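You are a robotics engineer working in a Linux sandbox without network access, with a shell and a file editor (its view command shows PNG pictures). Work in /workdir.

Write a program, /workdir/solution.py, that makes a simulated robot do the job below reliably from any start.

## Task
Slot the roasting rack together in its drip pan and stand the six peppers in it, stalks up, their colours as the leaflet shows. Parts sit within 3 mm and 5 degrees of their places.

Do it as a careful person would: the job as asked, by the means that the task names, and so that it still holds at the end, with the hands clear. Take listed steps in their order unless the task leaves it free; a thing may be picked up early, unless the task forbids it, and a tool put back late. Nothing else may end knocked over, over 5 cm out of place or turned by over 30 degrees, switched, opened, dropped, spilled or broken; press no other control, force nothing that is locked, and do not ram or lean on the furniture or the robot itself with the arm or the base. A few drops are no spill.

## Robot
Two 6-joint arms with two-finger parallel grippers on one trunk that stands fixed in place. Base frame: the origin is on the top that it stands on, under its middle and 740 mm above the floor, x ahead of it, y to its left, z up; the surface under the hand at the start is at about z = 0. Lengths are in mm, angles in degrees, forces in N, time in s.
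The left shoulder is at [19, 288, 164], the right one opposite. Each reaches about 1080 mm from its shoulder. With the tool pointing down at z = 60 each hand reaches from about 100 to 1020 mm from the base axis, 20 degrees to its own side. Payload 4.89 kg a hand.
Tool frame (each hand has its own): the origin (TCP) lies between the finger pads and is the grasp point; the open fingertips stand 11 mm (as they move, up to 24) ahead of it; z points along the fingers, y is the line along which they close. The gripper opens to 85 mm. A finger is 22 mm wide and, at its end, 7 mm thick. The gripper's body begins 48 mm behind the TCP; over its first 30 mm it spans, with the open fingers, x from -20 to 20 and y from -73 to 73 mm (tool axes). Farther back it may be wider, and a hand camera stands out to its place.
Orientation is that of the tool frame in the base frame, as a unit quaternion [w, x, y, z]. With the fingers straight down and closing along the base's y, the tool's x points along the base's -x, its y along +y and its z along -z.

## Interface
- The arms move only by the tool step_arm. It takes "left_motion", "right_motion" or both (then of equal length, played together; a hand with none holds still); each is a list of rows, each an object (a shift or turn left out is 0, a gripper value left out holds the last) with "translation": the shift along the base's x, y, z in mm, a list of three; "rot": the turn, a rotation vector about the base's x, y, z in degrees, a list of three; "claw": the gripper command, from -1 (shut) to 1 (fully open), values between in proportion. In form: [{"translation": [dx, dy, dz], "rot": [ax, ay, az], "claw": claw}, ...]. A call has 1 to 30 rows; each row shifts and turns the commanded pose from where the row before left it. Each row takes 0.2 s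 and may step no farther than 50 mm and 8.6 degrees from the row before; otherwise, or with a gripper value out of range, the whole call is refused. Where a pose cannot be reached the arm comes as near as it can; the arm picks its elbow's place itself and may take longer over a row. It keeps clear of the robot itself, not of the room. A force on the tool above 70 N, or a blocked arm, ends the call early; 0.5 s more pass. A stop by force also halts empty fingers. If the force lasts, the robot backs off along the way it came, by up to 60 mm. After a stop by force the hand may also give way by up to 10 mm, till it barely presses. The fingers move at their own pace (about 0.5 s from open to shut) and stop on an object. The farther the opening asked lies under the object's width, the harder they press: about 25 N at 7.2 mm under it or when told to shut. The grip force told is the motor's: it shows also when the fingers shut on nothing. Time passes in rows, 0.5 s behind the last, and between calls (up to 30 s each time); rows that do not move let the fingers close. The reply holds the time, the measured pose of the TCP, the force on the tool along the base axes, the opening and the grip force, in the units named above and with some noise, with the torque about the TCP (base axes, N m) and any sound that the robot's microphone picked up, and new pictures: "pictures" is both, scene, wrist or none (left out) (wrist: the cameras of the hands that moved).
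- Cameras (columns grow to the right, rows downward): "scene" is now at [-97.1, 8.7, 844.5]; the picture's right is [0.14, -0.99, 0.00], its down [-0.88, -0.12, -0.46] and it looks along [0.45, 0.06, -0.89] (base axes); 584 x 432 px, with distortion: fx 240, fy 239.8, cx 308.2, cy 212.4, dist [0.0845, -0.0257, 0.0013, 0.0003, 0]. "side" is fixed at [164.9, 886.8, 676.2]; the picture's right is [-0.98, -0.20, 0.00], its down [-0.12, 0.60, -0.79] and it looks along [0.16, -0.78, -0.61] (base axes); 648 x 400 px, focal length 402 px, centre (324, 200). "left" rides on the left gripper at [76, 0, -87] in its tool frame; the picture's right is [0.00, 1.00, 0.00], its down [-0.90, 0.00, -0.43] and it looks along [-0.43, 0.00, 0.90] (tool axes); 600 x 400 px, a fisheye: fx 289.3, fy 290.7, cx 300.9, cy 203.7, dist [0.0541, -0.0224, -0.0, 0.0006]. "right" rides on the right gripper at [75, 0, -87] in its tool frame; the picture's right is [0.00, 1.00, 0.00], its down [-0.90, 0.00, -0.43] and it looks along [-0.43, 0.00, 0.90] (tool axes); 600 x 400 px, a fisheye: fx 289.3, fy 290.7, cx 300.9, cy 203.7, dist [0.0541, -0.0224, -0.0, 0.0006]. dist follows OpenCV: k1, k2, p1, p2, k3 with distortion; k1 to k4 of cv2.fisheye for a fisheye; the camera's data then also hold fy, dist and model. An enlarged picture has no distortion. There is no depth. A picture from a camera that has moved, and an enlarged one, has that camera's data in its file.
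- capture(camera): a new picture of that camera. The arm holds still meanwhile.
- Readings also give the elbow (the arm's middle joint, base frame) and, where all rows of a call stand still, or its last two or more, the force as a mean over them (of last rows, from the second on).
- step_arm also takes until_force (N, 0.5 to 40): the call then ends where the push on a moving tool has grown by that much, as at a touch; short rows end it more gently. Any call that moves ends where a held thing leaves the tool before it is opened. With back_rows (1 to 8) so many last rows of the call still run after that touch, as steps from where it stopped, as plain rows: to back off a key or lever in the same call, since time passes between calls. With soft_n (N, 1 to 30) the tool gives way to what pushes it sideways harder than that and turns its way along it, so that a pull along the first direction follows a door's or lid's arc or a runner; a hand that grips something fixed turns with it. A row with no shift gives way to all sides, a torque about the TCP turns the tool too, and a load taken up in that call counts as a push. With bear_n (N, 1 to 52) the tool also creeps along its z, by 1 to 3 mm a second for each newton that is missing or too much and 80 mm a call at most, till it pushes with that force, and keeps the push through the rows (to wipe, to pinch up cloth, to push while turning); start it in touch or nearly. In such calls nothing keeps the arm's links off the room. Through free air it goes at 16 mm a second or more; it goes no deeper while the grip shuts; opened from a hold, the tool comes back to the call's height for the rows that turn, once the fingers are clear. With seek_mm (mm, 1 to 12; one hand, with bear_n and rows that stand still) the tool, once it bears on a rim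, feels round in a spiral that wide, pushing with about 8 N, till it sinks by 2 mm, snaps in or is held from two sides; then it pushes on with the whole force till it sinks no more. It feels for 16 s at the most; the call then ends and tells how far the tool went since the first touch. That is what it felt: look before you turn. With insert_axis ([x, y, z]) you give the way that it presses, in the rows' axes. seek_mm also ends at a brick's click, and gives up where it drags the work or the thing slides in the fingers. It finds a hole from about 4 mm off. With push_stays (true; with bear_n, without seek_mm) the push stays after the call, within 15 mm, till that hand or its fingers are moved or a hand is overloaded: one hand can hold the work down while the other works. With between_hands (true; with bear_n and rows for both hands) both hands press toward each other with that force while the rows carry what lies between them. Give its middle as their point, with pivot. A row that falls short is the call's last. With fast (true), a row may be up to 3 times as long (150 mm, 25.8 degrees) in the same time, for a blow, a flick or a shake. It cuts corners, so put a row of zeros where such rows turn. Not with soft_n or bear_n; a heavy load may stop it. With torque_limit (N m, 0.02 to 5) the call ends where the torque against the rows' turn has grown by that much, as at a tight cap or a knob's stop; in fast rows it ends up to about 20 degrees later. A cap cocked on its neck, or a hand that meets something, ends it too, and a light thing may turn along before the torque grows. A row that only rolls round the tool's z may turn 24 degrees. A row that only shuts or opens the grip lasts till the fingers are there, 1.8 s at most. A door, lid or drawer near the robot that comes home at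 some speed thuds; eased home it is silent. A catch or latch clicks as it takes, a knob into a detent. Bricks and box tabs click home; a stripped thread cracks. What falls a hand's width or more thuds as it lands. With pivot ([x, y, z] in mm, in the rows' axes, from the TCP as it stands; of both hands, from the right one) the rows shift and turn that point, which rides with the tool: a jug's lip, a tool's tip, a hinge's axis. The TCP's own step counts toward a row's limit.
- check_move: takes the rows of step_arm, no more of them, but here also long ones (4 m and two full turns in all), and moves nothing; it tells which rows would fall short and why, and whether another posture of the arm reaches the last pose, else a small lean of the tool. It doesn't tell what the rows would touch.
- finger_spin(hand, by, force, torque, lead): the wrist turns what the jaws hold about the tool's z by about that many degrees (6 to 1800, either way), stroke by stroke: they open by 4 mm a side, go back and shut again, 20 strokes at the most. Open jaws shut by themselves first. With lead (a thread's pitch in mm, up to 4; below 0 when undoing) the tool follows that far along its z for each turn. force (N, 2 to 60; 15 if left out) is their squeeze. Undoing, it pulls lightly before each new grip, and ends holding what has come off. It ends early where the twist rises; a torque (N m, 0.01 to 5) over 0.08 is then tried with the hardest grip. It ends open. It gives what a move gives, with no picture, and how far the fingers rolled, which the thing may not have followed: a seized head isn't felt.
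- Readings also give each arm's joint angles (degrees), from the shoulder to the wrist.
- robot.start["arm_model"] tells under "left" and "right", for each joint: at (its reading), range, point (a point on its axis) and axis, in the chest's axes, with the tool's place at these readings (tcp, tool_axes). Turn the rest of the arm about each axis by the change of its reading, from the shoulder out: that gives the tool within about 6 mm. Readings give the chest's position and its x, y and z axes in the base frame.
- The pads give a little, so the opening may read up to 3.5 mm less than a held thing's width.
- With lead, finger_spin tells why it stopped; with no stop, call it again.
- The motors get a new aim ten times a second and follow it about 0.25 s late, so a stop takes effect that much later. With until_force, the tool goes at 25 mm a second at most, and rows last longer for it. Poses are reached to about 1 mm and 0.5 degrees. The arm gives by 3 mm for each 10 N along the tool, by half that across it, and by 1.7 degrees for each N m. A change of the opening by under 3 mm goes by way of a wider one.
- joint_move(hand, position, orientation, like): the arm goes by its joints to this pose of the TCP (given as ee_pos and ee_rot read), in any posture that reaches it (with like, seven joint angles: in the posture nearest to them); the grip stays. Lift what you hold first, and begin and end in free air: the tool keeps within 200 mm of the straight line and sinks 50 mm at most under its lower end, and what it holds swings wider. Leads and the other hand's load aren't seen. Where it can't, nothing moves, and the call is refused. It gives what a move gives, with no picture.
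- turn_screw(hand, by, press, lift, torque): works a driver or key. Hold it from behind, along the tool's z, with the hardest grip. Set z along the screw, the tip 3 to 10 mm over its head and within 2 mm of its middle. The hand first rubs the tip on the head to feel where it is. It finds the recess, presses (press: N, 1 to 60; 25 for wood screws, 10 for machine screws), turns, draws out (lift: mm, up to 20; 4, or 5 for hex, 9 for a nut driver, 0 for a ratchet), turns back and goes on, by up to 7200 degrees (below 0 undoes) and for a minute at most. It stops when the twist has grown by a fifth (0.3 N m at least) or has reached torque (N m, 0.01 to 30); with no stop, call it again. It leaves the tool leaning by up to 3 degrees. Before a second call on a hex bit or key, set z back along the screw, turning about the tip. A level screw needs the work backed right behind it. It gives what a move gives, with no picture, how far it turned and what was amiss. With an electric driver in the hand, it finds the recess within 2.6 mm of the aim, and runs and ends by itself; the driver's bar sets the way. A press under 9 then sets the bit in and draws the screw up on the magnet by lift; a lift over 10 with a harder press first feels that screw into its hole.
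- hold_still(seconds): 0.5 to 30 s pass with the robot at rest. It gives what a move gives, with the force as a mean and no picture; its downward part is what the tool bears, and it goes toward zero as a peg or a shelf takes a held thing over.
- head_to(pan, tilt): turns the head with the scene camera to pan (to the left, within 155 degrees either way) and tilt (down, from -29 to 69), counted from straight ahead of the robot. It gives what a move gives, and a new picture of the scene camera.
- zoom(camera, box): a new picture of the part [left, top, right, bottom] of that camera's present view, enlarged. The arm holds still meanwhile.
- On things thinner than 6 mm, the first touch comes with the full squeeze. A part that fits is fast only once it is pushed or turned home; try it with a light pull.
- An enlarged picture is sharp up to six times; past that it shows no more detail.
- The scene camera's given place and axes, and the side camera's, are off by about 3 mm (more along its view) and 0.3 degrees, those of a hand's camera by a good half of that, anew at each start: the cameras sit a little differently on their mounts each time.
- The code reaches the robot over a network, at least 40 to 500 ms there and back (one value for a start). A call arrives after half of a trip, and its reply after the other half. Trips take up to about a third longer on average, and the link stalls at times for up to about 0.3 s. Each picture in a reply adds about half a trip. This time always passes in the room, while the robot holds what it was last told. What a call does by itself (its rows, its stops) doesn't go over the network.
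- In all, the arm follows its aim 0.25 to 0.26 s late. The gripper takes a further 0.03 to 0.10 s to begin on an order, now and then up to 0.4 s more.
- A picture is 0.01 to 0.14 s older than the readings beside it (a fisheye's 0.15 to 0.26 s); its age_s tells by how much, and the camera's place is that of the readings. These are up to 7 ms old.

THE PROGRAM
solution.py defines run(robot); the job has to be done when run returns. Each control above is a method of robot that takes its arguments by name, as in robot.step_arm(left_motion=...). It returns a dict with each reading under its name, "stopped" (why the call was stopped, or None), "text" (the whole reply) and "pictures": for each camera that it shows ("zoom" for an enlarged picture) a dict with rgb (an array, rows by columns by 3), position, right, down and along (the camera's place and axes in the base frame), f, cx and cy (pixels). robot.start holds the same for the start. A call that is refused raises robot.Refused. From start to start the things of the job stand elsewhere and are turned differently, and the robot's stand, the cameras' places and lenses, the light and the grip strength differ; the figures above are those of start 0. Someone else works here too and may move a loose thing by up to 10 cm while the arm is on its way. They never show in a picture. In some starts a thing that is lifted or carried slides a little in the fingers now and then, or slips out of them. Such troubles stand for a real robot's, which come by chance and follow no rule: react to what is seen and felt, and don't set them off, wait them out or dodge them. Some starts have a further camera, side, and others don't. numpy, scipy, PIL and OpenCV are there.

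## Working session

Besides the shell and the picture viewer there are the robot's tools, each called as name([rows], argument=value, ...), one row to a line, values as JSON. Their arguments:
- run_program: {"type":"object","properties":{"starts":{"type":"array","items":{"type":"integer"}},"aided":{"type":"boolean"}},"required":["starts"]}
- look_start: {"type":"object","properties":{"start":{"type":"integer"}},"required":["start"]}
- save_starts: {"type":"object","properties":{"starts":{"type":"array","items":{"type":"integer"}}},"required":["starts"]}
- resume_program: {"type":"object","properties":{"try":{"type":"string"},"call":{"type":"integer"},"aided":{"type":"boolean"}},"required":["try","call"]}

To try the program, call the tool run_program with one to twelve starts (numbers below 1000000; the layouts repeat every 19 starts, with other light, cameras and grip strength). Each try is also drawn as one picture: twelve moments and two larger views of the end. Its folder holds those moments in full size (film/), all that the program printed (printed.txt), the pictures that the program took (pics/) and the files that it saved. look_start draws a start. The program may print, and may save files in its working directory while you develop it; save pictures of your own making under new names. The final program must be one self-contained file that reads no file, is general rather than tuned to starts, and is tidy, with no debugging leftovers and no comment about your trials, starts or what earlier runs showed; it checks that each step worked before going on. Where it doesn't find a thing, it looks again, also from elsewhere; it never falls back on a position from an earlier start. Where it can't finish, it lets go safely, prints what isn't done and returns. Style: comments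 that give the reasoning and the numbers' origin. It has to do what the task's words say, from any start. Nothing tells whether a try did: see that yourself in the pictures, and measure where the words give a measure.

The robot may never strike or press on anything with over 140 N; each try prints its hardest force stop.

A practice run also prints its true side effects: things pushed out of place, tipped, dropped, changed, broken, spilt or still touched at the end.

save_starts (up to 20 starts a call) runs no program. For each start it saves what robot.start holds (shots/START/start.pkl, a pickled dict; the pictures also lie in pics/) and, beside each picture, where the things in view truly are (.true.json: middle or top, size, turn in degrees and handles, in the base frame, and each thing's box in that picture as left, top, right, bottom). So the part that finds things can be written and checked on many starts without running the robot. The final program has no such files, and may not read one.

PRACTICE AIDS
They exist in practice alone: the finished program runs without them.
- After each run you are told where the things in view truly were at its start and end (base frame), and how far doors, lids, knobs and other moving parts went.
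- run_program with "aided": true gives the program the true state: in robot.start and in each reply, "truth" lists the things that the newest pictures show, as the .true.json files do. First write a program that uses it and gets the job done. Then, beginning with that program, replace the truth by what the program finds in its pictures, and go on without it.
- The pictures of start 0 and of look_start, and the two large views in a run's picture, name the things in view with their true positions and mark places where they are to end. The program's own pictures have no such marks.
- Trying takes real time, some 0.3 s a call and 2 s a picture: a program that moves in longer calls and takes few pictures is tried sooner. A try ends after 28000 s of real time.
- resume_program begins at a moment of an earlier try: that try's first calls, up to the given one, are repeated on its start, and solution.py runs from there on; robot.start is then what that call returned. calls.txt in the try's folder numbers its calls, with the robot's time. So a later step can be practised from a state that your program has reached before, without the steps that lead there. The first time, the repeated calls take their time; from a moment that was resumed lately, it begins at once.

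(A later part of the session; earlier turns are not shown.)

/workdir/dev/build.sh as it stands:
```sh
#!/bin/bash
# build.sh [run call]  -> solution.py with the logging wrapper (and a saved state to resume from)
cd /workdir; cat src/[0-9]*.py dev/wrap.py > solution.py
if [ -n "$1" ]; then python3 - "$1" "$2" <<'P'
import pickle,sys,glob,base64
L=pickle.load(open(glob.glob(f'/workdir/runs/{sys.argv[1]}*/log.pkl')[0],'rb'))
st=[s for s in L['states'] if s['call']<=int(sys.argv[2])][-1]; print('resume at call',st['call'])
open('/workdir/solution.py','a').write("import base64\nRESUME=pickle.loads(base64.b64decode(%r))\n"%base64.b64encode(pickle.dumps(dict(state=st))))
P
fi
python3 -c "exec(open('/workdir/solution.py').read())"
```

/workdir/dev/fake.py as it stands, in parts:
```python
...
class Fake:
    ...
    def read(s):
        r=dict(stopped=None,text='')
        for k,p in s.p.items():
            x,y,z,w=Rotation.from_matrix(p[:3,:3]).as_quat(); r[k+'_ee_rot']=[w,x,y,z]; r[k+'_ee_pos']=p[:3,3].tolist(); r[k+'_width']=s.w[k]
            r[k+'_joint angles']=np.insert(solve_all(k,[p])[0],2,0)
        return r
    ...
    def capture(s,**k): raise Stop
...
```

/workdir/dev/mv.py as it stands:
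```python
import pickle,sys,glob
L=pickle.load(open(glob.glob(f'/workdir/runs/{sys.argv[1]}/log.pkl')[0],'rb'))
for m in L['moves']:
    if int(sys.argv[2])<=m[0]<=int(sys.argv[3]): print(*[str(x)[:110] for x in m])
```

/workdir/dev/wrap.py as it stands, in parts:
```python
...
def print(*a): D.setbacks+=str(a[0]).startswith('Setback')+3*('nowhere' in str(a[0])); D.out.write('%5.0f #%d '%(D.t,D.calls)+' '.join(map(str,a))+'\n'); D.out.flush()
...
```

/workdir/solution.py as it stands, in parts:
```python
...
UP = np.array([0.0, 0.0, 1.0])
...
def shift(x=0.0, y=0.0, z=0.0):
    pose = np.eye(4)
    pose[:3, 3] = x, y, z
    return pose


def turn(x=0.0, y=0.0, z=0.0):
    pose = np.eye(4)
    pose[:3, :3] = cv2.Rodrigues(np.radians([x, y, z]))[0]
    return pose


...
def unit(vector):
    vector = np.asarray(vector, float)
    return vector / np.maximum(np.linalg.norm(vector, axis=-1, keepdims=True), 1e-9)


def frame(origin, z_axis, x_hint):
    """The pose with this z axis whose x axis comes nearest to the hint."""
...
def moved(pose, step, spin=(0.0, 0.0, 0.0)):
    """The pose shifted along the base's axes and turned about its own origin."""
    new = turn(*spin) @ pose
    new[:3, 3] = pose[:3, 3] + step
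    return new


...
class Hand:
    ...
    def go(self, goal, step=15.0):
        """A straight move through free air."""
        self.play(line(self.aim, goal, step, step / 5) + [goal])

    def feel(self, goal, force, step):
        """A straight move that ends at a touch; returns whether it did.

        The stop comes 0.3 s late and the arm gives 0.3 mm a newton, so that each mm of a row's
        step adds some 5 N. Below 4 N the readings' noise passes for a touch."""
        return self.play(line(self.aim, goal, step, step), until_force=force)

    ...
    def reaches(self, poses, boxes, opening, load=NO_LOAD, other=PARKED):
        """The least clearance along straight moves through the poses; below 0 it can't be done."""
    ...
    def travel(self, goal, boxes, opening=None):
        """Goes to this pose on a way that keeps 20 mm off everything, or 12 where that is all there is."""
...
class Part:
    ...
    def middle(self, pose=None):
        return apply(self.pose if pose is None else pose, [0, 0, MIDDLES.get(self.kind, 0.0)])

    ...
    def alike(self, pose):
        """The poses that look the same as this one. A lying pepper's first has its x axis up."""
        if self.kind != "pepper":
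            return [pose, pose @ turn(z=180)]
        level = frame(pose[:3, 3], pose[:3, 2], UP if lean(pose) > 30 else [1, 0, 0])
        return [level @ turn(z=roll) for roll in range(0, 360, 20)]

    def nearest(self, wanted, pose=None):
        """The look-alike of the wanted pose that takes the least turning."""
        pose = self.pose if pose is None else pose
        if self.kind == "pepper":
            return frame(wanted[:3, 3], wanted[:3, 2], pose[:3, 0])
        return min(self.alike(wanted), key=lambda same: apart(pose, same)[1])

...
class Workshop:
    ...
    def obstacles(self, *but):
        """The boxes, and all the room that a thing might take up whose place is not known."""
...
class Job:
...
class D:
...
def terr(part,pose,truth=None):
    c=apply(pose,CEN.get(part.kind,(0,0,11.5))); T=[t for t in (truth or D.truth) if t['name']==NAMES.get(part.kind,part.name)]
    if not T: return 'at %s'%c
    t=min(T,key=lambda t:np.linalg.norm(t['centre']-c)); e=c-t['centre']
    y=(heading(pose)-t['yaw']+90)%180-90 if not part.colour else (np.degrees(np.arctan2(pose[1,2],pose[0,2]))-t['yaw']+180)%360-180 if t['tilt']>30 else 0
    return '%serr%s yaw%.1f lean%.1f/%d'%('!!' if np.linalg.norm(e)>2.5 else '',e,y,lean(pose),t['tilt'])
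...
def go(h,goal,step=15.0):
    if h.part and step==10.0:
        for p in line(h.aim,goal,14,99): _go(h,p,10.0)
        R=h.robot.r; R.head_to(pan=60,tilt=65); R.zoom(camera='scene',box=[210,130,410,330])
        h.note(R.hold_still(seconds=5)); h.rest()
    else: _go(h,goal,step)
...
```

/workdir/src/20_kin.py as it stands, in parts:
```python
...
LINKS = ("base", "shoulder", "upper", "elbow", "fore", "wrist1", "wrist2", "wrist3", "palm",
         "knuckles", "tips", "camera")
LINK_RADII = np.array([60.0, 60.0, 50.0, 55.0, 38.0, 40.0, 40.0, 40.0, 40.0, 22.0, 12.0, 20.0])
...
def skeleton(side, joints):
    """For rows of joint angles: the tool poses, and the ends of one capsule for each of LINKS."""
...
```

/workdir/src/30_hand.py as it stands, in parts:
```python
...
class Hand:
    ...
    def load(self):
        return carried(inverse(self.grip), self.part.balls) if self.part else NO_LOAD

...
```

```bash
cd /workdir; python3 dev/mv.py 022_start118 232 237 | cut -c1-200; ls runs/022_start118/pics/*.png | sed -n 1,200p | grep -E "/2(5|6)[0-9]_" | tr '\n' ' '; cat > /tmp/a.py <<'E'
exec(open('/workdir/dev/fake.py').read())
L=pickle.load(open('/workdir/runs/022_start118/log.pkl','rb'))
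m=[m for m in L['moves'] if m[0]==235][0]; J=np.delete(m[9],2); P,C=skeleton('left',J)
for n,c,r in zip(LINKS,C[0],LINK_RADII): print(n,c.round().tolist(),r)
E
python3 /tmp/a.py
```

```text
232 490.2 left 4 None [190.6, 532.9, 39.1] 3.9 [0.4, -0.5, -0.6] None [-89.5, 0.5, 0.0, 143.5, 94.3, 91.1, 2.1] [-12.1, -22.0, 0.0, 82.0, 60.1, 89.9, -0.1]
233 491.7 left 3 None [190.4, 532.5, 53.0] 3.9 [0.2, -0.7, -0.3] None [-89.4, -2.0, 0.0, 142.6, 91.0, 91.1, 2.1] [-12.1, -22.0, 0.0, 82.1, 60.1, 89.9, -0.1]
234 493.7 left 3 None [190.2, 532.2, 66.4] 3.9 [-0.8, -0.7, -0.8] None [-89.4, -4.3, 0.0, 141.8, 87.8, 91.1, 2.1] [-12.1, -22.0, 0.0, 82.1, 60.1, 89.9, -0.1]
235 495.7 left 3 None [190.4, 532.1, 79.8] 3.9 [-0.3, 1.4, -4.3] None [-89.4, -7.0, 0.0, 140.9, 84.9, 91.1, 2.1] [-12.1, -22.0, 0.0, 82.0, 60.1, 89.9, -0.1]
236 497.7 left 3 None [190.0, 531.9, 93.4] 3.9 [0.7, 2.0, -4.2] None [-89.5, -9.0, 0.0, 139.8, 81.8, 91.2, 2.1] [-12.1, -22.0, 0.0, 82.1, 60.1, 89.9, -0.1]
237 508.1 left 2 None [189.9, 531.9, 93.6] 3.9 [0.6, 1.5, -3.6] None [-89.5, -8.9, 0.0, 139.8, 81.7, 91.2, 2.1] [-12.1, -22.0, 0.0, 82.1, 60.1, 89.9, -0.1]
runs/022_start118/pics/254_zoom.png runs/022_start118/pics/256_scene.png runs/022_start118/pics/257_left.png runs/022_start118/pics/258_right.png runs/022_start118/pics/264_left.png runs/022_start118/pics/265_zoom.png base [[60.0, 420.0, 0.0], [60.0, 420.0, 184.0]] 60.0
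shoulder [[98.0, 420.0, 164.0], [218.0, 418.0, 164.0]] 60.0
upper [[198.0, 419.0, 164.0], [197.0, 370.0, 561.0]] 50.0
elbow [[86.0, 368.0, 586.0], [206.0, 367.0, 586.0]] 55.0
fore [[67.0, 375.0, 579.0], [69.0, 649.0, 315.0]] 38.0
wrist1 [[49.0, 651.0, 314.0], [189.0, 649.0, 314.0]] 40.0
wrist2 [[196.0, 643.0, 322.0], [197.0, 721.0, 231.0]] 40.0
wrist3 [[198.0, 730.0, 252.0], [194.0, 639.0, 173.0]] 40.0
palm [[194.0, 639.0, 173.0], [193.0, 604.0, 142.0]] 40.0
knuckles [[242.0, 581.0, 120.0], [142.0, 581.0, 124.0]] 22.0
tips [[233.0, 532.0, 78.0], [149.0, 532.0, 82.0]] 12.0
camera [[196.0, 552.0, 206.0], [195.0, 611.0, 188.0]] 20.0
```

View /workdir/runs/022_start118/pics/265_zoom.png

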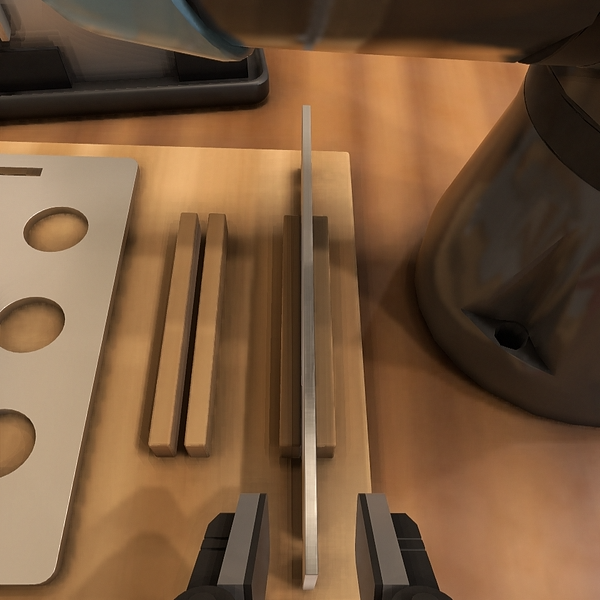

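```bash
cd /workdir; dev/build.sh 020_start118 188; cat >> solution.py <<'E'

def _run(robot):
    job=Job(robot); s=job.shop; L,R=s.hands; part=R.part; obs=s.obstacles(part)
    R.travel(R.part.nearest(shift(340,60,200)@turn(z=-45))@R.grip,obs)
    L.travel(skeleton('left',[-50,0,82,82,90,0])[0][0],s.obstacles(),85)
    print('left',L.joints)
    q=np.radians(-L.joints[0]); a=np.array([np.sin(q),-np.cos(q),0]); f=np.array([np.cos(q),np.sin(q),0]); B=np.array([60,420,0.]); C=B+138*a
    P=[(C+z*UP,a,150) for z in(340,260,215,190,164,135,112)]+[(C+z*UP,unit(a+f),150) for z in(112,164,260)]+[(B+o*a+164*UP,f,125) for o in(185,160,138,110)]+[(C+260*UP,f,125),(C+340*UP,f,125)]
    for tgt,d,r0 in P:
        ok=0
        for same in part.alike(frame(tgt+d*(r0+110)-16*UP,UP,d)):
            tool=same@R.grip; goal=moved(tool,-d*(r0-35))
            if R.reaches([tool,goal],[],4)<-30: continue
            try: R.travel(tool,obs)
            except Setback as e: print(e); continue
            try: t=R.feel(goal,4.0,1.5)
            except Setback as e: t=str(e)
            T=[x for x in robot.capture(camera='scene').get('truth') or [] if x['name']=='rack rail']
            e=part.middle()-d*110-B
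            print('PROBE dir a%.1f f%.1f'%(d@a,d@f),'touch',t,'end at a %.1f f %.1f z %.1f'%(e@a,e@f,e[2]),D.last['right_wrist_force'],terr(part,part.pose,T))
            R.go(tool); ok=1; break
        if not ok: print('PROBE skipped',tgt,d)
E
```

```text
resume at call 188
```

resume_program(try="runs/020_start118", call=188, aided=true)

```text
start 118: the program ran to its end; ended at 450 s after 15 calls; force stops 0; side effects: rack rail1 is still touched; picture: runs/023_start118/film.png
truly, at the start (base frame, mm): drip pan middle [313.0, 168.0, 13.0], turned 99.0 degrees; rack end middle [288.0, -13.0, 51.0], turned 1.0 degrees; rack rail middle [190.0, 455.0, 26.0], turned -90.0 degrees; rack end middle [289.0, -60.0, 51.0], turned 1.0 degrees; rack rail middle [238.0, 455.0, 26.0], turned -90.0 degrees; holed plate middle [340.0, 455.0, 24.0], turned -90.0 degrees; red pepper middle [349.0, -175.0, 24.0], turned -3.0 degrees; yellow pepper middle [232.0, -124.0, 24.0], turned 5.0 degrees; green pepper middle [234.0, -230.0, 24.0], turned 4.0 degrees; green pepper middle [348.0, -122.0, 24.0], turned -174.0 degrees; yellow pepper middle [350.0, -228.0, 24.0], turned 179.0 degrees; red pepper middle [233.0, -177.0, 24.0], turned 175.0 degrees; roasting rack leaflet middle [560.0, 152.0, 133.0], turned -90.0 degrees; pepper board middle [290.0, -128.0, 12.0], turned -89.0 degrees; blue dish cloth middle [281.0, -372.0, 19.0]; rack board middle [290.0, 455.0, 11.0], turned -90.0 degrees
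truly, at the end (base frame, mm): drip pan middle [313.0, 168.0, 13.0], turned 99.0 degrees; rack end middle [328.0, 74.0, 46.0], turned 9.0 degrees; rack rail middle [190.0, 455.0, 26.0], turned -90.0 degrees; rack end middle [297.0, 262.0, 46.0], turned 9.0 degrees; rack rail middle [286.0, 237.0, 341.0], turned 138.0 degrees; holed plate middle [340.0, 455.0, 24.0], turned -90.0 degrees; red pepper middle [349.0, -176.0, 24.0], turned 19.0 degrees; yellow pepper middle [232.0, -125.0, 24.0], turned 25.0 degrees; green pepper middle [234.0, -231.0, 24.0], turned 18.0 degrees; green pepper middle [348.0, -123.0, 24.0], turned 161.0 degrees; yellow pepper middle [350.0, -229.0, 24.0], turned 155.0 degrees; red pepper middle [233.0, -178.0, 24.0], turned 151.0 degrees; roasting rack leaflet middle [560.0, 152.0, 133.0], turned -90.0 degrees; rack board middle [290.0, 455.0, 11.0], turned -90.0 degrees; red napkin middle [301.0, 709.0, 13.0]; door lever middle [722.0, 1061.0, 281.0], turned to -0.0 degrees (shut 0.0, open 40.0)
truly, parts that move: door lever turns from 0 (shut) to 40 (open) degrees: -0 at the start, -0 to -0 on the way, -0 at the end
```

```bash
cd /workdir; cut -c1-190 runs/023_start118/log.txt | grep -v "^ *File\|^    [a-z_~ ^]*[~^]" | sed 's/   */ /g' | head -30; python3 dev/mv.py 023_start118 188 220 | cut -c1-200
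```

```text
 419 #196 left [-49.8 0.3 81.6 81.6 90.4 0.5]
 449 #202 touch f4 short 7.3 [2.6, 3.8, -1.5]
 449 #203 CRASH Traceback (most recent call last):
 _run(P)
 print('PROBE dir a%.1f f%.1f'%(d@a,d@f),'touch',t,'end at a %.1f f %.1f z %.1f'%(e@a,e@f,e[2]),D.last['right_wrist_force'],terr(part,part.pose,T))
KeyError: 'right_wrist_force'

 449 #203 cpu 8
194 414.8 right 29 None [338.8, 60.0, 241.4] 3.8 [-0.6, 0.2, -0.2] None [-11.8, -21.9, 0.0, 82.0, 60.0, 90.3, 0.1] [45.9, 8.2, 0.0, 96.7, 104.7, 90.1, -89.3]
196 419.4 left 16 None [477.1, 707.7, 402.0] 84.7 [-0.3, 0.2, -0.6] None [-49.8, 0.3, 0.0, 81.6, 81.6, 90.4, 0.5] [45.9, 8.2, 0.0, 96.7, 104.7, 90.1, -89.3]
198 426.8 right 30 None [361.7, 143.1, 339.6] 3.8 [-0.6, 0.1, -0.5] None [-49.7, 0.3, 0.0, 81.6, 81.6, 90.4, 0.5] [49.6, 18.2, 0.0, 69.8, 88.1, 89.8, 51.3]
199 431.3 right 18 None [362.9, 162.5, 365.2] 3.8 [0.5, -0.9, 0.4] None [-49.7, 0.3, 0.0, 81.6, 81.6, 90.4, 0.5] [50.8, 21.2, 0.0, 61.9, 83.1, 90.2, 90.3]
200 438.2 right 30 4.0 [331.0, 192.2, 364.5] 3.8 [0.6, 0.0, -1.0] None [-49.8, 0.3, 0.0, 81.6, 81.6, 90.4, 0.4] [54.7, 23.3, 0.0, 59.1, 82.3, 90.2, 94.1]
201 445.0 right 30 4.0 [297.2, 222.1, 364.7] 3.8 [-0.7, 0.6, -0.6] None [-49.8, 0.3, 0.0, 81.6, 81.6, 90.4, 0.4] [58.5, 25.7, 0.0, 55.5, 81.2, 90.2, 98.0]
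202 449.1 right 17 4.0 [283.3, 237.6, 365.1] 3.8 [2.6, 3.8, -1.5] stopped in row 16 (right hand): the force on the tool changed by as much as was asked; the commanded pose now  [-49.8, 0.3, 0.0, 81.6,
```

```bash
cd /workdir; ls; wc -l src/*.py; tail -80 solution.py; cat /tmp/sim.txt | tail -40
```

```text
all.txt
dev
pics
runs
shots
solution.py
src
start0
   150 src/10_geom.py
   269 src/20_kin.py
   212 src/30_hand.py
   119 src/40_parts.py
   147 src/45_shapes.py
   272 src/50_vision.py
   111 src/55_search.py
   265 src/60_plan.py
   346 src/70_shop.py
   290 src/80_job.py
  2181 total
Workshop.measure=measure
wrap(Hand,'creep',lambda r,b,h,way,goal,ds:print('     creep',r,*difference(way(goal,ds[-1]),h.pose)))
def _found(r,b,s,parts,pictures,level):
    for p in parts:
        f=[f for f in D.fits[b:] if f['pose'] is p.pose]
        print('  found',p.name,'s%.2f n%d'%(f[0]['support'],f[0]['seen']) if f else '',terr(p,p.pose,[t for q in pictures for t in q.truth]) if p.pose is not None else 'NONE !!')
wrap(Workshop,'find',_found,lambda *a:len(D.fits))
wrap(Workshop,'find_boards',lambda r,b,s,pics:[print('  board',p.name,terr(p,p.pose,[t for q in pics for t in q.truth]) if p.pose is not None else None) for p in s.boards])
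wrap(Workshop,'read_leaflet',lambda r,b,s:print('  colours',r))
wrap(Workshop,'locate',lambda r,b,s,p:print('  located',p.name,r,terr(p,p.pose) if r else ''),lambda s,p:print('  locate',p.name))
wrap(Workshop,'take_view',lambda r,b,s,h,p,v,*a:r or print('  NO VIEW',h.side,p.mean(0),v))
_cal=calibrate
def calibrate(pan,views,boxes):
    r=_cal(pan,views,boxes); print('  calibrated',r[1],[len(v) for v in views],terr(pan,pan.pose)); return r
wrap(Job,'take',lambda r,b,s,h,p,pose,g:print('   gripped w=%.1f'%h.opening),lambda s,h,p,pose,g:print(' take',p.name,h.side,'cost %.0f'%g.cost,'at',p.middle(),'tip',apply(g.pose,[0,0,22]),'dir',g.pose[:3,2]*10,'touch'*int(g.by_touch),'cpu %.0f'%time.process_time()))
for n in('insert','hand_over','lay_down','put_down'): wrap(Job,n,None,lambda s,h,*a,n=n:print(' '+n,h.side,h.part.name))
wrap(Job,'lower',lambda r,b,s,h,seat,place:print('   lower',r,'height %.1f w=%.1f'%(s.height(h.part,seat),h.opening)))
wrap(Hand,'feel',lambda r,b,h,goal,force,step:r and print('     touch f%.0f short %.1f'%(force,apart(h.pose,goal)[0]),D.last[h.side+'_wrist_force']))
wrap(Job,'accept',lambda r,b,s,p,seat,pics:print(' ==> accept',p.name,r))
def snapshot(job):
    s=job.shop; A=[s.leaflet,s.pan]+s.boards+s.pieces
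    seat=lambda p:None if p.seat is None else [q is p.seat for q in SEATS[p.kind]].index(True)
    D.states.append(dict(call=D.calls,t=D.t,parts=[(p.kind,p.colour,p.pose,p.last_seen,seat(p)) for p in A],colours=s.colours,homes=s.homes,hands=[(h.mount,A.index(h.part) if h.part else None,h.grip,h.aim) for h in s.hands]))
wrap(Job,'advance',None,lambda s,*a:snapshot(s))
wrap(Job,'inspect',None,lambda s,*a:(snapshot(s),print(' inspect')))
DROPS=()
def _drop(s,h,seat,wanted):
    global PEPPER_DROP
    if h.part.colour and DROPS:
        PEPPER_DROP=DROPS[int(abs(h.pose[0,3])*1000)%len(DROPS)]; print('   DROP',PEPPER_DROP,'hole',seat[:2,3])
wrap(Job,'insert',None,_drop)
RESUME=None
def restore(job,st):
    s=job.shop; s.pieces=[Part(k,c) for k,c,*_ in st['parts'][4:]]; A=[s.leaflet,s.pan]+s.boards+s.pieces
    for p,(k,c,pose,last,seat) in zip(A,st['parts']):
        p.pose,p.last_seen=pose,last
        if seat is not None: p.seat=SEATS[k][seat]; s.pan.riders.append(p)
    s.colours,s.homes=st['colours'],st['homes']
    for h,(m,i,g,aim) in zip(s.hands,st['hands']): h.mount,h.part,h.grip,h.aim=m,None if i is None else A[i],g,aim
if_resume=lambda r,b,job,robot:RESUME and restore(job,RESUME['state'])
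wrap(Job,'__init__',if_resume)
_run=run
def run(robot):
    D.out=open('log.txt','w'); P=Proxy(robot)
    if RESUME:
        D.calls=RESUME['state']['call']; P.start=dict(P.hold_still(seconds=0.5)); P.start['pictures']={c:P.capture(camera=c)['pictures'][c] for c in('scene','left','right')}
    try:
        _run(P)
        T=P.capture(camera='scene').get('truth') or []
        pan=[t for t in T if t['name']=='drip pan']
        if pan:
            F=inverse(shift(*pan[0]['centre'][:2])@turn(z=pan[0]['yaw']))
            print('FINAL',*['%s%s/%d'%(t['name'].replace('rack ','')[:4],apply(F,t['centre']).round().astype(int),t['tilt']) for t in T if t['name'].endswith(('pepper','end','rail','plate'))])
    except Exception: print('CRASH',traceback.format_exc())
    finally:
        print('cpu %.0f'%time.process_time()); pickle.dump(dict(pics=D.pics,fits=D.fits,states=D.states,moves=D.moves),open('log.pkl','wb'))
import base64
RESUME=pickle.loads(base64.b64decode(b'gASV3hAAAAAAAAB9lIwFc3RhdGWUfZQojARjYWxslEu8jAF0lEdAeVGZmZmZmowFcGFydHOUXZQoKIwHbGVhZmxldJROjBZudW1weS5fY29yZS5tdWx0aWFycmF5lIwMX3JlY29uc3RydWN0lJOUjAVudW1weZSMB25kYXJyYXmUk5RLAIWUQwFilIeUUpQoSwFLBEsEhpRoC4wFZHR5cGWUk5SMAmY4lImIh5RSlChLA4wBPJROTk5K/////0r/////SwB0lGKJQ4Ctcwf3qx9Ev/JMwpr//+8/AAAAAAAAAABQS3E/tVJ9QPJMwpr//++/uHMH96sfRL8AAAAAAAAAAHIeNuWBzGJAAAAAAAAAAAAAAAAAAAAAAAAAAAAAAPA/AAAAAAAAAAAAAAAAAAAAAAAAAAAAAAAAAAAAAAAAAAAAAAAAAADwP5R0lGJOTnSUKIwDcGFulE5oCmgNSwCFlGgPh5RSlChLAUsESwSGlGgXiUOAS/CXT48yxD+KcCBWX5nvPwAAAAAAAAAA2RVVR+OSc0CMcCBWX5nvv0vwl0+PMsQ/AAAAAAAAAADSv8z9aOxkQAAAAAAAAAAAAAAAAAAAAAAAAAAAAADwPwAAAAAAAAAAAAAAAAAAAAAAAAAAAAAAAAAAAAAAAAAAAAAAAAAA8D+UdJRiTk50lCiMCnJhY2sgYm9hcmSUTmgKaA1LAIWUaA+HlFKUKEsBSwRLBIaUaBeJQ4DkZPjA+dZfvwm+Ogr8/+8/AAAAAAAAAABD68q2MxpyQAi+Ogr8/++/5WT4wPnWX78AAAAAAAAAAFVvgdXQZnxAAAAAAAAAAAAAAAAAAAAAAAAAAAAAAPA/AAAAAAAAAAAAAAAAAAAAAAAAAAAAAAAAAAAAAAAAAAAAAAAAAADwP5R0lGJOTnSUKIwMcGVwcGVyIGJvYXJklE5oCmgNSwCFlGgPh5RSlChLAUsESwSGlGgXiUOAFIL31sp8jz8aosIeCP/vPwAAAAAAAAAAath8y0oeckAaosIeCP/vvxSC99bKfI8/AAAAAAAAAAALfoU4sghgwAAAAAAAAAAAAAAAAAAAAAAAAAAAAADwPwAAAAAAAAAAAAAAAAAAAAAAAAAAAAAAAAAAAAAAAAAAAAAAAAAA8D+UdJRiTk50lCiMBXBsYXRllE5oCmgNSwCFlGgPh5RSlChLAUsESwSGlGgXiUOAah8rqRCPWr+5ZTMC9v/vPw9uiMYWhWW/5Aw2LXg4dUAejuIM/f/vv9BpTUlMilq/uZfnaIB9PD97yAyNUmp8QCxwofQSNjw/UZY4II+GZT8ZVNiQ+P/vPwBLdx3aKiRAAAAAAAAAAAAAAAAAAAAAAAAAAAAAAAAAAAAAAAAA8D+UdJRiTk50lCiMA2VuZJROaApoDUsAhZRoD4eUUpQoSwF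LBEsEhpRoF4lDgIpwIFZfme8/SfCXT48yxL8AAAAAAAAAAJTpg+EKo3JASfCXT48yxD+McCBWX5nvPwAAAAAAAAAAy2RhrylTcEAAAAAAAAAAAAAAAAAAAAAAAAAAAAAA8D8AAAAAAAAUQAAAAAAAAAAAAAAAAAAAAAAAAAAAAAAAAAAAAAAAAPA/lHSUYk5LAHSUKGg9TmgKaA1LAIWUaA+HlFKUKEsBSwRLBIaUaBeJQ4CKcCBWX5nvP0nwl0+PMsS/AAAAAAAAAAAeQiatu4J0QEnwl0+PMsQ/jHAgVl+Z7z8AAAAAAAAAABxsrTn9ZFJAAAAAAAAAAAAAAAAAAAAAAAAAAAAAAPA/AAAAAAAAFEAAAAAAAAAAAAAAAAAAAAAAAAAAAAAAAAAAAAAAAADwP5R0lGJOSwF0lCiMBHJhaWyUTmgKaA1LAIWUaA+HlFKUKEsBSwRLBIaUaBeJQ4B0Shqq7pBXv4ohOYnJ/++/hrp0YwHtfD/2TqEHMLptQIohOYnJ/+8/jJmHmXS/Vr/EqRWxevd8P/bY6C7jUXxAhrp0YwHtfL/EqRWxevd8P6e290KX/+8/9LvHQ/Q6UEAAAAAAAAAAAAAAAAAAAAAAAAAAAAAAAAAAAAAAAADwP5R0lGJOTnSUKGhMTmgKaA1LAIWUaA+HlFKUKEsBSwRLBIaUaBeJQ4CHpwQD8zlev4ma0fgv/O8/Jgh4JT4unz8tjYo9OqlnQCEEVm78/++/7E2+GgI1Xr8XJOy3eoARv3QHrp3PcHxA4XD4jiM35r6McUXvQi6fv8LsrYkz/O8/Xgb6eBzgI0AAAAAAAAAAAAAAAAAAAAAAAAAAAAAAAAAAAAAAAADwP5R0lGJOTnSUKIwGcGVwcGVylIwDcmVklGgKaA1LAIWUaA+HlFKUKEsBSwRLBIaUaBeJQ4BVWe9q8lO/P9aMzU3mQbc/e6JUWEug77/sG1BB1YNxQAQM6jgnjIW/2ojVGx/e7z9TXktF/Rm3P8/OQEgnvGbA2/huy/jB7z8KgVVpJCFFv3e5wR1scb8/Ai9NphcJMkAAAAAAAAAAAAAAAAAAAAAAAAAAAAAAAAAAAAAAAADwP5R0lGJOTnSUKGhbjAZ5ZWxsb3eUaApoDUsAhZRoD4eUUpQoSwFLBEsEhpRoF4lDgMjdqB8+0r4/BrkOWw+Vlz9gLC8LOcLvv+fi3xX+wHhAHlPlsWNwW7+75uCE0v3vP4BrzJ8OjJc/flG/c4a2bMD0v8laZsTvP/fgWz6aIFK/bc6NQKzSvj861ALh7TQyQAAAAAAAAAAAAAAAAAAAAAAAAAAAAAAAAAAAAAAAAPA/lHSUYk5OdJQoaFuMBWdyZWVulGgKaA1LAIWUaA+HlFKUKEsBSwRLBIaUaBeJQ4DDD07LGpC/vwNFFJwE4a8/cpayHXux7z9aNuUl725nQBj19Vrft4K/pPw5vxjw778psmng3oqvP/tnLcYuQG3AwI2INyfB7z9oLCuHPt1XvwCPc6a2pb8/pIRRvdziMUAAAAAAAAAAAAAAAAAAAAAAAAAAAAAAAAAAAAAAAADwP5R0lGJOTnSUKGhbaFxoCmgNSwCFlGgPh5RSlChLAUsESwSGlGgXiUOAkcv5/+aZvr/pFp8VmySuv7aVFE7ztu8/J9dgWLDmckAEhvOfmCF/Py0wmx/K8e+/7w13R2Dkrb/xNCZaqbJlwGaXSCoGxe8/4S6AUU0lQj/56S5Bo6m+P7v8y1qYCTJAAAAAAAAAAAAAAAAAAAAAAAAAAAAAAAAAAAAAAAAA8D+UdJRiTk50lChoW2hkaApoDUsAhZRoD4eUUpQoSwFLBEsEhpRoF4lDgD4di38Vvb6/pUeZtlRLtD/P6wn4wqrvP2a4XPX+NGdAXBr4LFi1hL/jnceQN+bvv1laDWAHIbQ/51U8BgMVYMD8+aBTT8TvP2BYZoZ3hEK/wOn2mdnYvj8tESUQHwEyQAAAAAAAAAAAAAAAAAAAAAAAAAAAAAAAAAAAAAAAAPA/lHSUYk5OdJQoaFtobGgKaA1LAIWUaA+HlFKUKEsBSwRLBIaUaBeJQ4B2exlyJCO/PwXMrA1WpLi/0WThUtqc779AaA9CvbJ4QKNPr4KOvoQ/nF819vLZ7z+kRb4WO4K4v9Gxi/nok13Aw2rbVMHC7z/BnJdaWNZaP2CZGdQDPr8/z2VlkrHSMUAAAAAAAAAAAAAAAAAAAAAAAAAAAAAAAAAAAAAAAADwP5R0lGJOTnSUZYwHY29sb3Vyc5RdlChobGhkaFxoXGhkaGxljAVob21lc5RdlChoNWg4hpRoPWgKaA1LAIWUaA+HlFKUKEsBSwRLBIaUaBeJQ4As/yqPRv/vP5f2dmpaO4u/uioxS2ZUKT/mKpKekBl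yQPkwEj3+O4s/UWgvV+z+7z+jvU/YBv+CvxtbH+zCVE7ANDdS4URSEr8Txieu8f+CP1kVub6l/+8/l0P5vXHrI0AAAAAAAAAAAAAAAAAAAAAAAAAAAAAAAAAAAAAAAADwP5R0lGKGlGg9aApoDUsAhZRoD4eUUpQoSwFLBEsEhpRoF4lDgDIKpmJW/++/4G2sNS34iT+7x7hB6AlQv95Oes/BDHJATVOsmQX6ib916EYeSf/vv6QCb5lBH24/zj4pVE/zLMCa5M6v+ItOv/JfjwusOG4//Ddi0fD/7z/yjTfN09UjQAAAAAAAAAAAAAAAAAAAAAAAAAAAAAAAAAAAAAAAAPA/lHSUYoaUaExoCmgNSwCFlGgPh5RSlChLAUsESwSGlGgXiUOAEKQ+u0WXVj+ykWeK0//vv5DoOLDwEHo/h3vvbhTBbUBcgIT4/f/vP1+aa1U7klY/M08K8I5TKb/vtO6X1ml8QPzukY4/LSg/Xo/AjTYRej9Q5L1+1f/vPyLXAMaguSNAAAAAAAAAAAAAAAAAAAAAAAAAAAAAAAAAAAAAAAAA8D+UdJRihpRoTGhWhpRoW2hfhpRoW2hnhpRoW2hvhpRoW2h2hpRoW2h9hpRoW2iEhpRljAVoYW5kc5RdlCgoaApoDUsAhZRoD4eUUpQoSwFLBEsEhpRoF4lDgHpzNmr2/+8/3DPyJPwBO78HfAJQY4lov4TFbyFr4Mu/RrAVDFxVOz8Sa73u/P/vPw6oDjIyLVs/ngtw3ySa2L+XsMb48YdoPyTR9mVnMlu/lqg7tfP/7z+WWCHUvxcCQAAAAAAAAAAAAAAAAAAAAAAAAAAAAAAAAAAAAAAAAPA/lHSUYk5oCmgNSwCFlGgPh5RSlChLAUsESwSGlGgXiUOA8dLw67//77/sTdY4yl9svxdyDZ1stHw/AFwVk35N179AAguYRAFsvzXxF1nI/+8/Bx87abxZej+AnvJfkfLBv6lVAxeYy3y/Qh0Jo2hAej9I92gaof/vvxrVktKvQ05AAAAAAAAAAAAAAAAAAAAAAAAAAAAAAAAAAAAAAAAA8D+UdJRiaApoDUsAhZRoD4eUUpQoSwFLBEsEhpRoF4lDgIAAejL8TO+/+FhCrNmcyr/ROEwQTHetvIWbIJEnoHZA9lhCrNmcyr+CAHoy/EzvP6XtmYrXkZ68OnNwOjWzdUAAAAAAAACwPAhcFDMmppG8AQAAAAAA8L8mQLfTbACAQAAAAAAAAAAAAAAAAAAAAAAAAAAAAAAAAAAAAAAAAPA/lHSUYnSUKGgKaA1LAIWUaA+HlFKUKEsBSwRLBIaUaBeJQ4BjLJWf/v/vP864EAOW8y2/aNg0m0llUj8kAaDkDc64v+J1pu52Fy4/KgZq/v7/7z8U5WGUdzRPvzZKKNyh3wPAbI54Xl9kUr+UOP7KnzZPP6uQKbr9/+8/DydiWQYH5T8AAAAAAAAAAAAAAAAAAAAAAAAAAAAAAAAAAAAAAADwP5R0lGJLB2gKaA1LAIWUaA+HlFKUKEsBSwRLBIaUaBeJQ4AAAAAAAADwvwAAAAAAAAAAAAAAAAAAAAAAAAAAAAAAAAAAAAAAAAAAAAAAAAAA8D8AAAAAAAAAAAAAAAAAAAAAAAAAAAAAAAAAAAAAAAAAAAAAAAAAAPC/OjMPI7/wQ0AAAAAAAAAAAAAAAAAAAAAAAAAAAAAAAAAAAAAAAADwP5R0lGJoCmgNSwCFlGgPh5RSlChLAUsESwSGlGgXiUOAtfoCVaN7fr9RV8/lvf/vvxtmM23fqWa/Ri5jtKrYbUBHaG2HtP/vv10A5fJbh34/MCWORDaZcL/SZfuC9F18QESNNBqzrnA/vV6l52pqZj/w5EHB5v/vvyghAW5GvFlAAAAAAAAAAAAAAAAAAAAAAAAAAAAAAAAAAAAAAAAA8D+UdJRidJRldXMu'))

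def _run(robot):
    job=Job(robot); s=job.shop; L,R=s.hands; part=R.part; obs=s.obstacles(part)
    R.travel(R.part.nearest(shift(340,60,200)@turn(z=-45))@R.grip,obs)
    L.travel(skeleton('left',[-50,0,82,82,90,0])[0][0],s.obstacles(),85)
    print('left',L.joints)
    q=np.radians(-L.joints[0]); a=np.array([np.sin(q),-np.cos(q),0]); f=np.array([np.cos(q),np.sin(q),0]); B=np.array([60,420,0.]); C=B+138*a
    P=[(C+z*UP,a,150) for z in(340,260,215,190,164,135,112)]+[(C+z*UP,unit(a+f),150) for z in(112,164,260)]+[(B+o*a+164*UP,f,125) for o in(185,160,138,110)]+[(C+260*UP,f,125),(C+340*UP,f,125)]
    for tgt,d,r0 in P:
        ok=0
        for same in part.alike(frame(tgt+d*(r0+110)-16*UP,UP,d)):
            tool=same@R.grip; goal=moved(tool,-d*(r0-35))
            if R.reaches([tool,goal],[],4)<-30: continue
            try: R.travel(tool,obs)
            except Setback as e: print(e); continue
            try: t=R.feel(goal,4.0,1.5)
            except Setback as e: t=str(e)
            T=[x for x in robot.capture(camera='scene').get('truth') or [] if x['name']=='rack rail']
            e=part.middle()-d*110-B
            print('PROBE dir a%.1f f%.1f'%(d@a,d@f),'touch',t,'end at a %.1f f %.1f z %.1f'%(e@a,e@f,e[2]),D.last['right_wrist_force'],terr(part,part.pose,T))
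            R.go(tool); ok=1; break
        if not ok: print('PROBE skipped',tgt,d)
start104 |e Tl0 Il |e Tl0 Il |r Tr8 Ir |r Tr16 Ir |p Tl0 Il gap 21 rail in r/l shoulder cpu 38
start104f |e Tl0 Il |e Tl0 Il |r Tr8 Ir |r Tr16 Ir |p Tl0 Il gap 21 rail in r/l shoulder cpu 34
start109 |e Tl0 Il |e Tl0 Il |r Tr8 Ir |r Tl56 Hl@[380 400 140] <the rail has slid too far for this hand-o> Hl@[380 400 140] Tr0 Ir |p Tl0 Il gap 9 rail in l/l shoulder cpu 52
start109f |e Tl0 Il |e Tl0 Il |r Tr8 Ir |r Tl56 Hl@[300 300 140] <the rail has slid too far for this hand-o> Hl@[300 300 140] Tr0 Ir |p Tl0 Il gap 9 rail in l/l shoulder cpu 69
start113 |e Tl0 Il |e Tl0 Il |r Tl55 Il <the rail has slid too far to be seated fr> Hl@[220 100 140] Tr25 Hr@[300 100 140] Tl29 Il |r Tl65 Hl@[300 300 140] Tr0 Ir |p Tl0 Il gap 9 rail in l/l shoulder cpu 90
start113f |e Tl0 Il |e Tl0 Il |r Tr8 Ir |r Tl65 Hl@[300 300 200] Tr25 Hr@[380 300 200] Tl29 Il |p Tl0 Il gap 9 rail in l/l shoulder cpu 84
start114 |e Tl0 Il |e Tl0 Il |r Tr8 Ir |r Tl33 Il |p Tl0 Il gap 99  cpu 26
start114f |e Tl0 Il |e Tl0 Il |r Tr8 Ir |r Tr35 Ir |p Tl0 Il gap 88 rail in r/l shoulder cpu 29
start116 |e Tr0 Ir |e Tl0 Il |r Tr8 Ir |r Tl56 Hl@[380 400 140] Tr15 Ir |p Tl0 Il gap 9 rail in l/l shoulder cpu 80
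start116f |e Tl0 Il |e Tl0 Il |r Tr8 Ir |r Tl56 Hl@[380 400 140] Tr15 Ir |p Tl0 Il gap 9 rail in l/l shoulder cpu 47
start117 |e Tr0 Ir |e Tl0 Il |r Tl8 Il |r Tr16 Ir |p Tl0 Il gap 83 rail in l/l shoulder cpu 59
start117f |e Tl0 Il |e Tl0 Il |r Tr16 Ir |r Tl8 Il |p Tl0 Il gap 83 rail in l/l shoulder cpu 30
start118 |e Tr0 Ir |e Tl0 Il |r Tr8 Ir |r Tl61 Hl@[380 400 140] Tr8 Ir |p Tl0 Il gap 9 rail in l/l shoulder cpu 53
start118f |e Tl0 Il |e Tl0 Il |r Tr8 Ir |r Tl61 Hl@[380 400 140] Tr8 Ir |p Tl0 Il gap 9 rail in l/l shoulder cpu 47
start119 |e Tr0 Ir |e Tl0 Il |r Tr16 Ir |r Tl60 Hl@[380 400 140] Tr13 Ir |p Tl0 Il gap 9 rail in l/l shoulder cpu 58
start119f |e Tl0 Il |e Tr0 Ir |r Tr16 Ir |r Tl60 Hl@[380 400 140] Tr13 Ir |p Tl0 Il gap 9 rail in l/l shoulder cpu 64
start120 |e Tl0 Il |e Tl0 Il |r Tr8 Ir |r Tl55 Il <the rail has slid too far to be seated fr> Hl@[220 100 140] Tr9 Ir |p Tr0 Ir gap 29 plate in r/l shoulder cpu 56
start120f |e Tl0 Il |e Tl0 Il |r Tr8 Ir |r Tl55 Il <the rail has slid too far to be seated fr> Hl@[220 200 140] Tr13 Ir <the left hand finds no view of the rail.> Ir <the left hand finds no view of the rail.> Ir <the left hand finds no view of the rail.> Ir |p Tr0 Ir gap 28 rail in r/l shoulder cpu 252
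start124 |e Tl0 Il |e Tl0 Il |r Tr16 Ir |r Tl65 Hl@[300 300 140] Tr0 Ir |p Tl0 Il gap 9 rail in l/l shoulder cpu 58
start124f |e Tl0 Il |e Tl0 Il |r Tr16 Ir |r Tl65 Hl@[300 300 140] Tr0 Ir |p Tl0 Il gap 9 rail in l/l shoulder cpu 56
start125 |e Tl0 Il |e Tl0 Il |r Tr17 Ir |r Tl65 Hl@[300 300 140] Tr15 Ir |p Tr0 Ir gap 41 rail in l/l shoulder cpu 51
start125f |e Tl0 Il |e Tl0 Il |r Tr17 Ir |r Tl65 Hl@[300 300 140] Tr15 Ir |p Tr0 Ir gap 41 rail in l/l shoulder cpu 52
start102 |e Tl0 Il |e Tl0 Il |r Tr8 Ir |r Tr26 Ir |p Tl0 Il gap 54 rail in r/l shoulder cpu 25
start102f |e Tl0 Il |e Tl0 Il |r Tr8 Ir |r Tr26 Ir |p Tl0 Il gap 60 rail in r/l shoulder cpu 32
start103 |e Tr0 Ir |e Tl0 Il |r Tr16 Ir |r Tl60 Hl@[380 400 140] Tr13 Ir |p Tl0 Il gap 8 rail in l/l shoulder cpu 47
start103f |e Tl0 Il |e Tl0 Il |r Tr16 Ir |r Tl60 Hl@[380 400 140] Tr13 Ir |p Tl0 Il gap 8 rail in l/l shoulder cpu 46
start108 |e Tl0 Il |e Tl0 Il |r Tr8 Ir |r Tl61 Hl@[300 300 140] Tr8 Ir |p Tl0 Il gap 8 rail in l/l shoulder cpu 47
start108f |e Tl0 Il |e Tl0 Il |r Tr8 Ir |r Tl61 Hl@[300 300 140] Tr8 Ir |p Tl0 Il gap 8 rail in l/l shoulder cpu 37
start110 |e Tr0 Ir |e Tl0 Il |r Tr8 Ir |r Tl61 Hl@[380 400 140] Tr8 Ir |p Tl0 Il gap 8 rail in l/l shoulder cpu 46
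start110f |e Tl0 Il |e Tl0 Il |r Tr16 Ir |r Tl61 Hl@[380 400 140] Tr8 Ir |p Tl0 Il gap 8 rail in l/l shoulder cpu 45
start111 |e Tr0 Ir |e Tl0 Il |r Tr16 Ir |r Tl60 Hl@[380 400 140] Tr8 Ir |p Tl0 Il gap 9 rail in l/l shoulder cpu 40
start111f |e Tl0 Il |e Tr0 Ir |r Tr26 Ir |r Tl60 Hl@[380 400 140] Tr13 Ir |p Tl0 Il gap 9 rail in l/l shoulder cpu 59
start112 |e Tl0 Il |e Tl0 Il |r Tr8 Ir |r Tr26 Ir |p Tr0 Ir gap 67 rail in r/l shoulder cpu 26
start112f |e Tl0 Il |e Tl0 Il |r Tr8 Ir |r Tr26 Ir |p Tl0 Il gap 79 rail in r/l shoulder cpu 40
start115 |e Tl0 Il |e Tl0 Il |r Tr8 Ir |r Tr8 Ir |p Tl0 Il gap 77 rail in r/l shoulder cpu 20
start115f |e Tl0 Il |e Tl0 Il |r Tr8 Ir |r Tr8 Ir |p Tl0 Il gap 77 rail in r/l shoulder cpu 27
```

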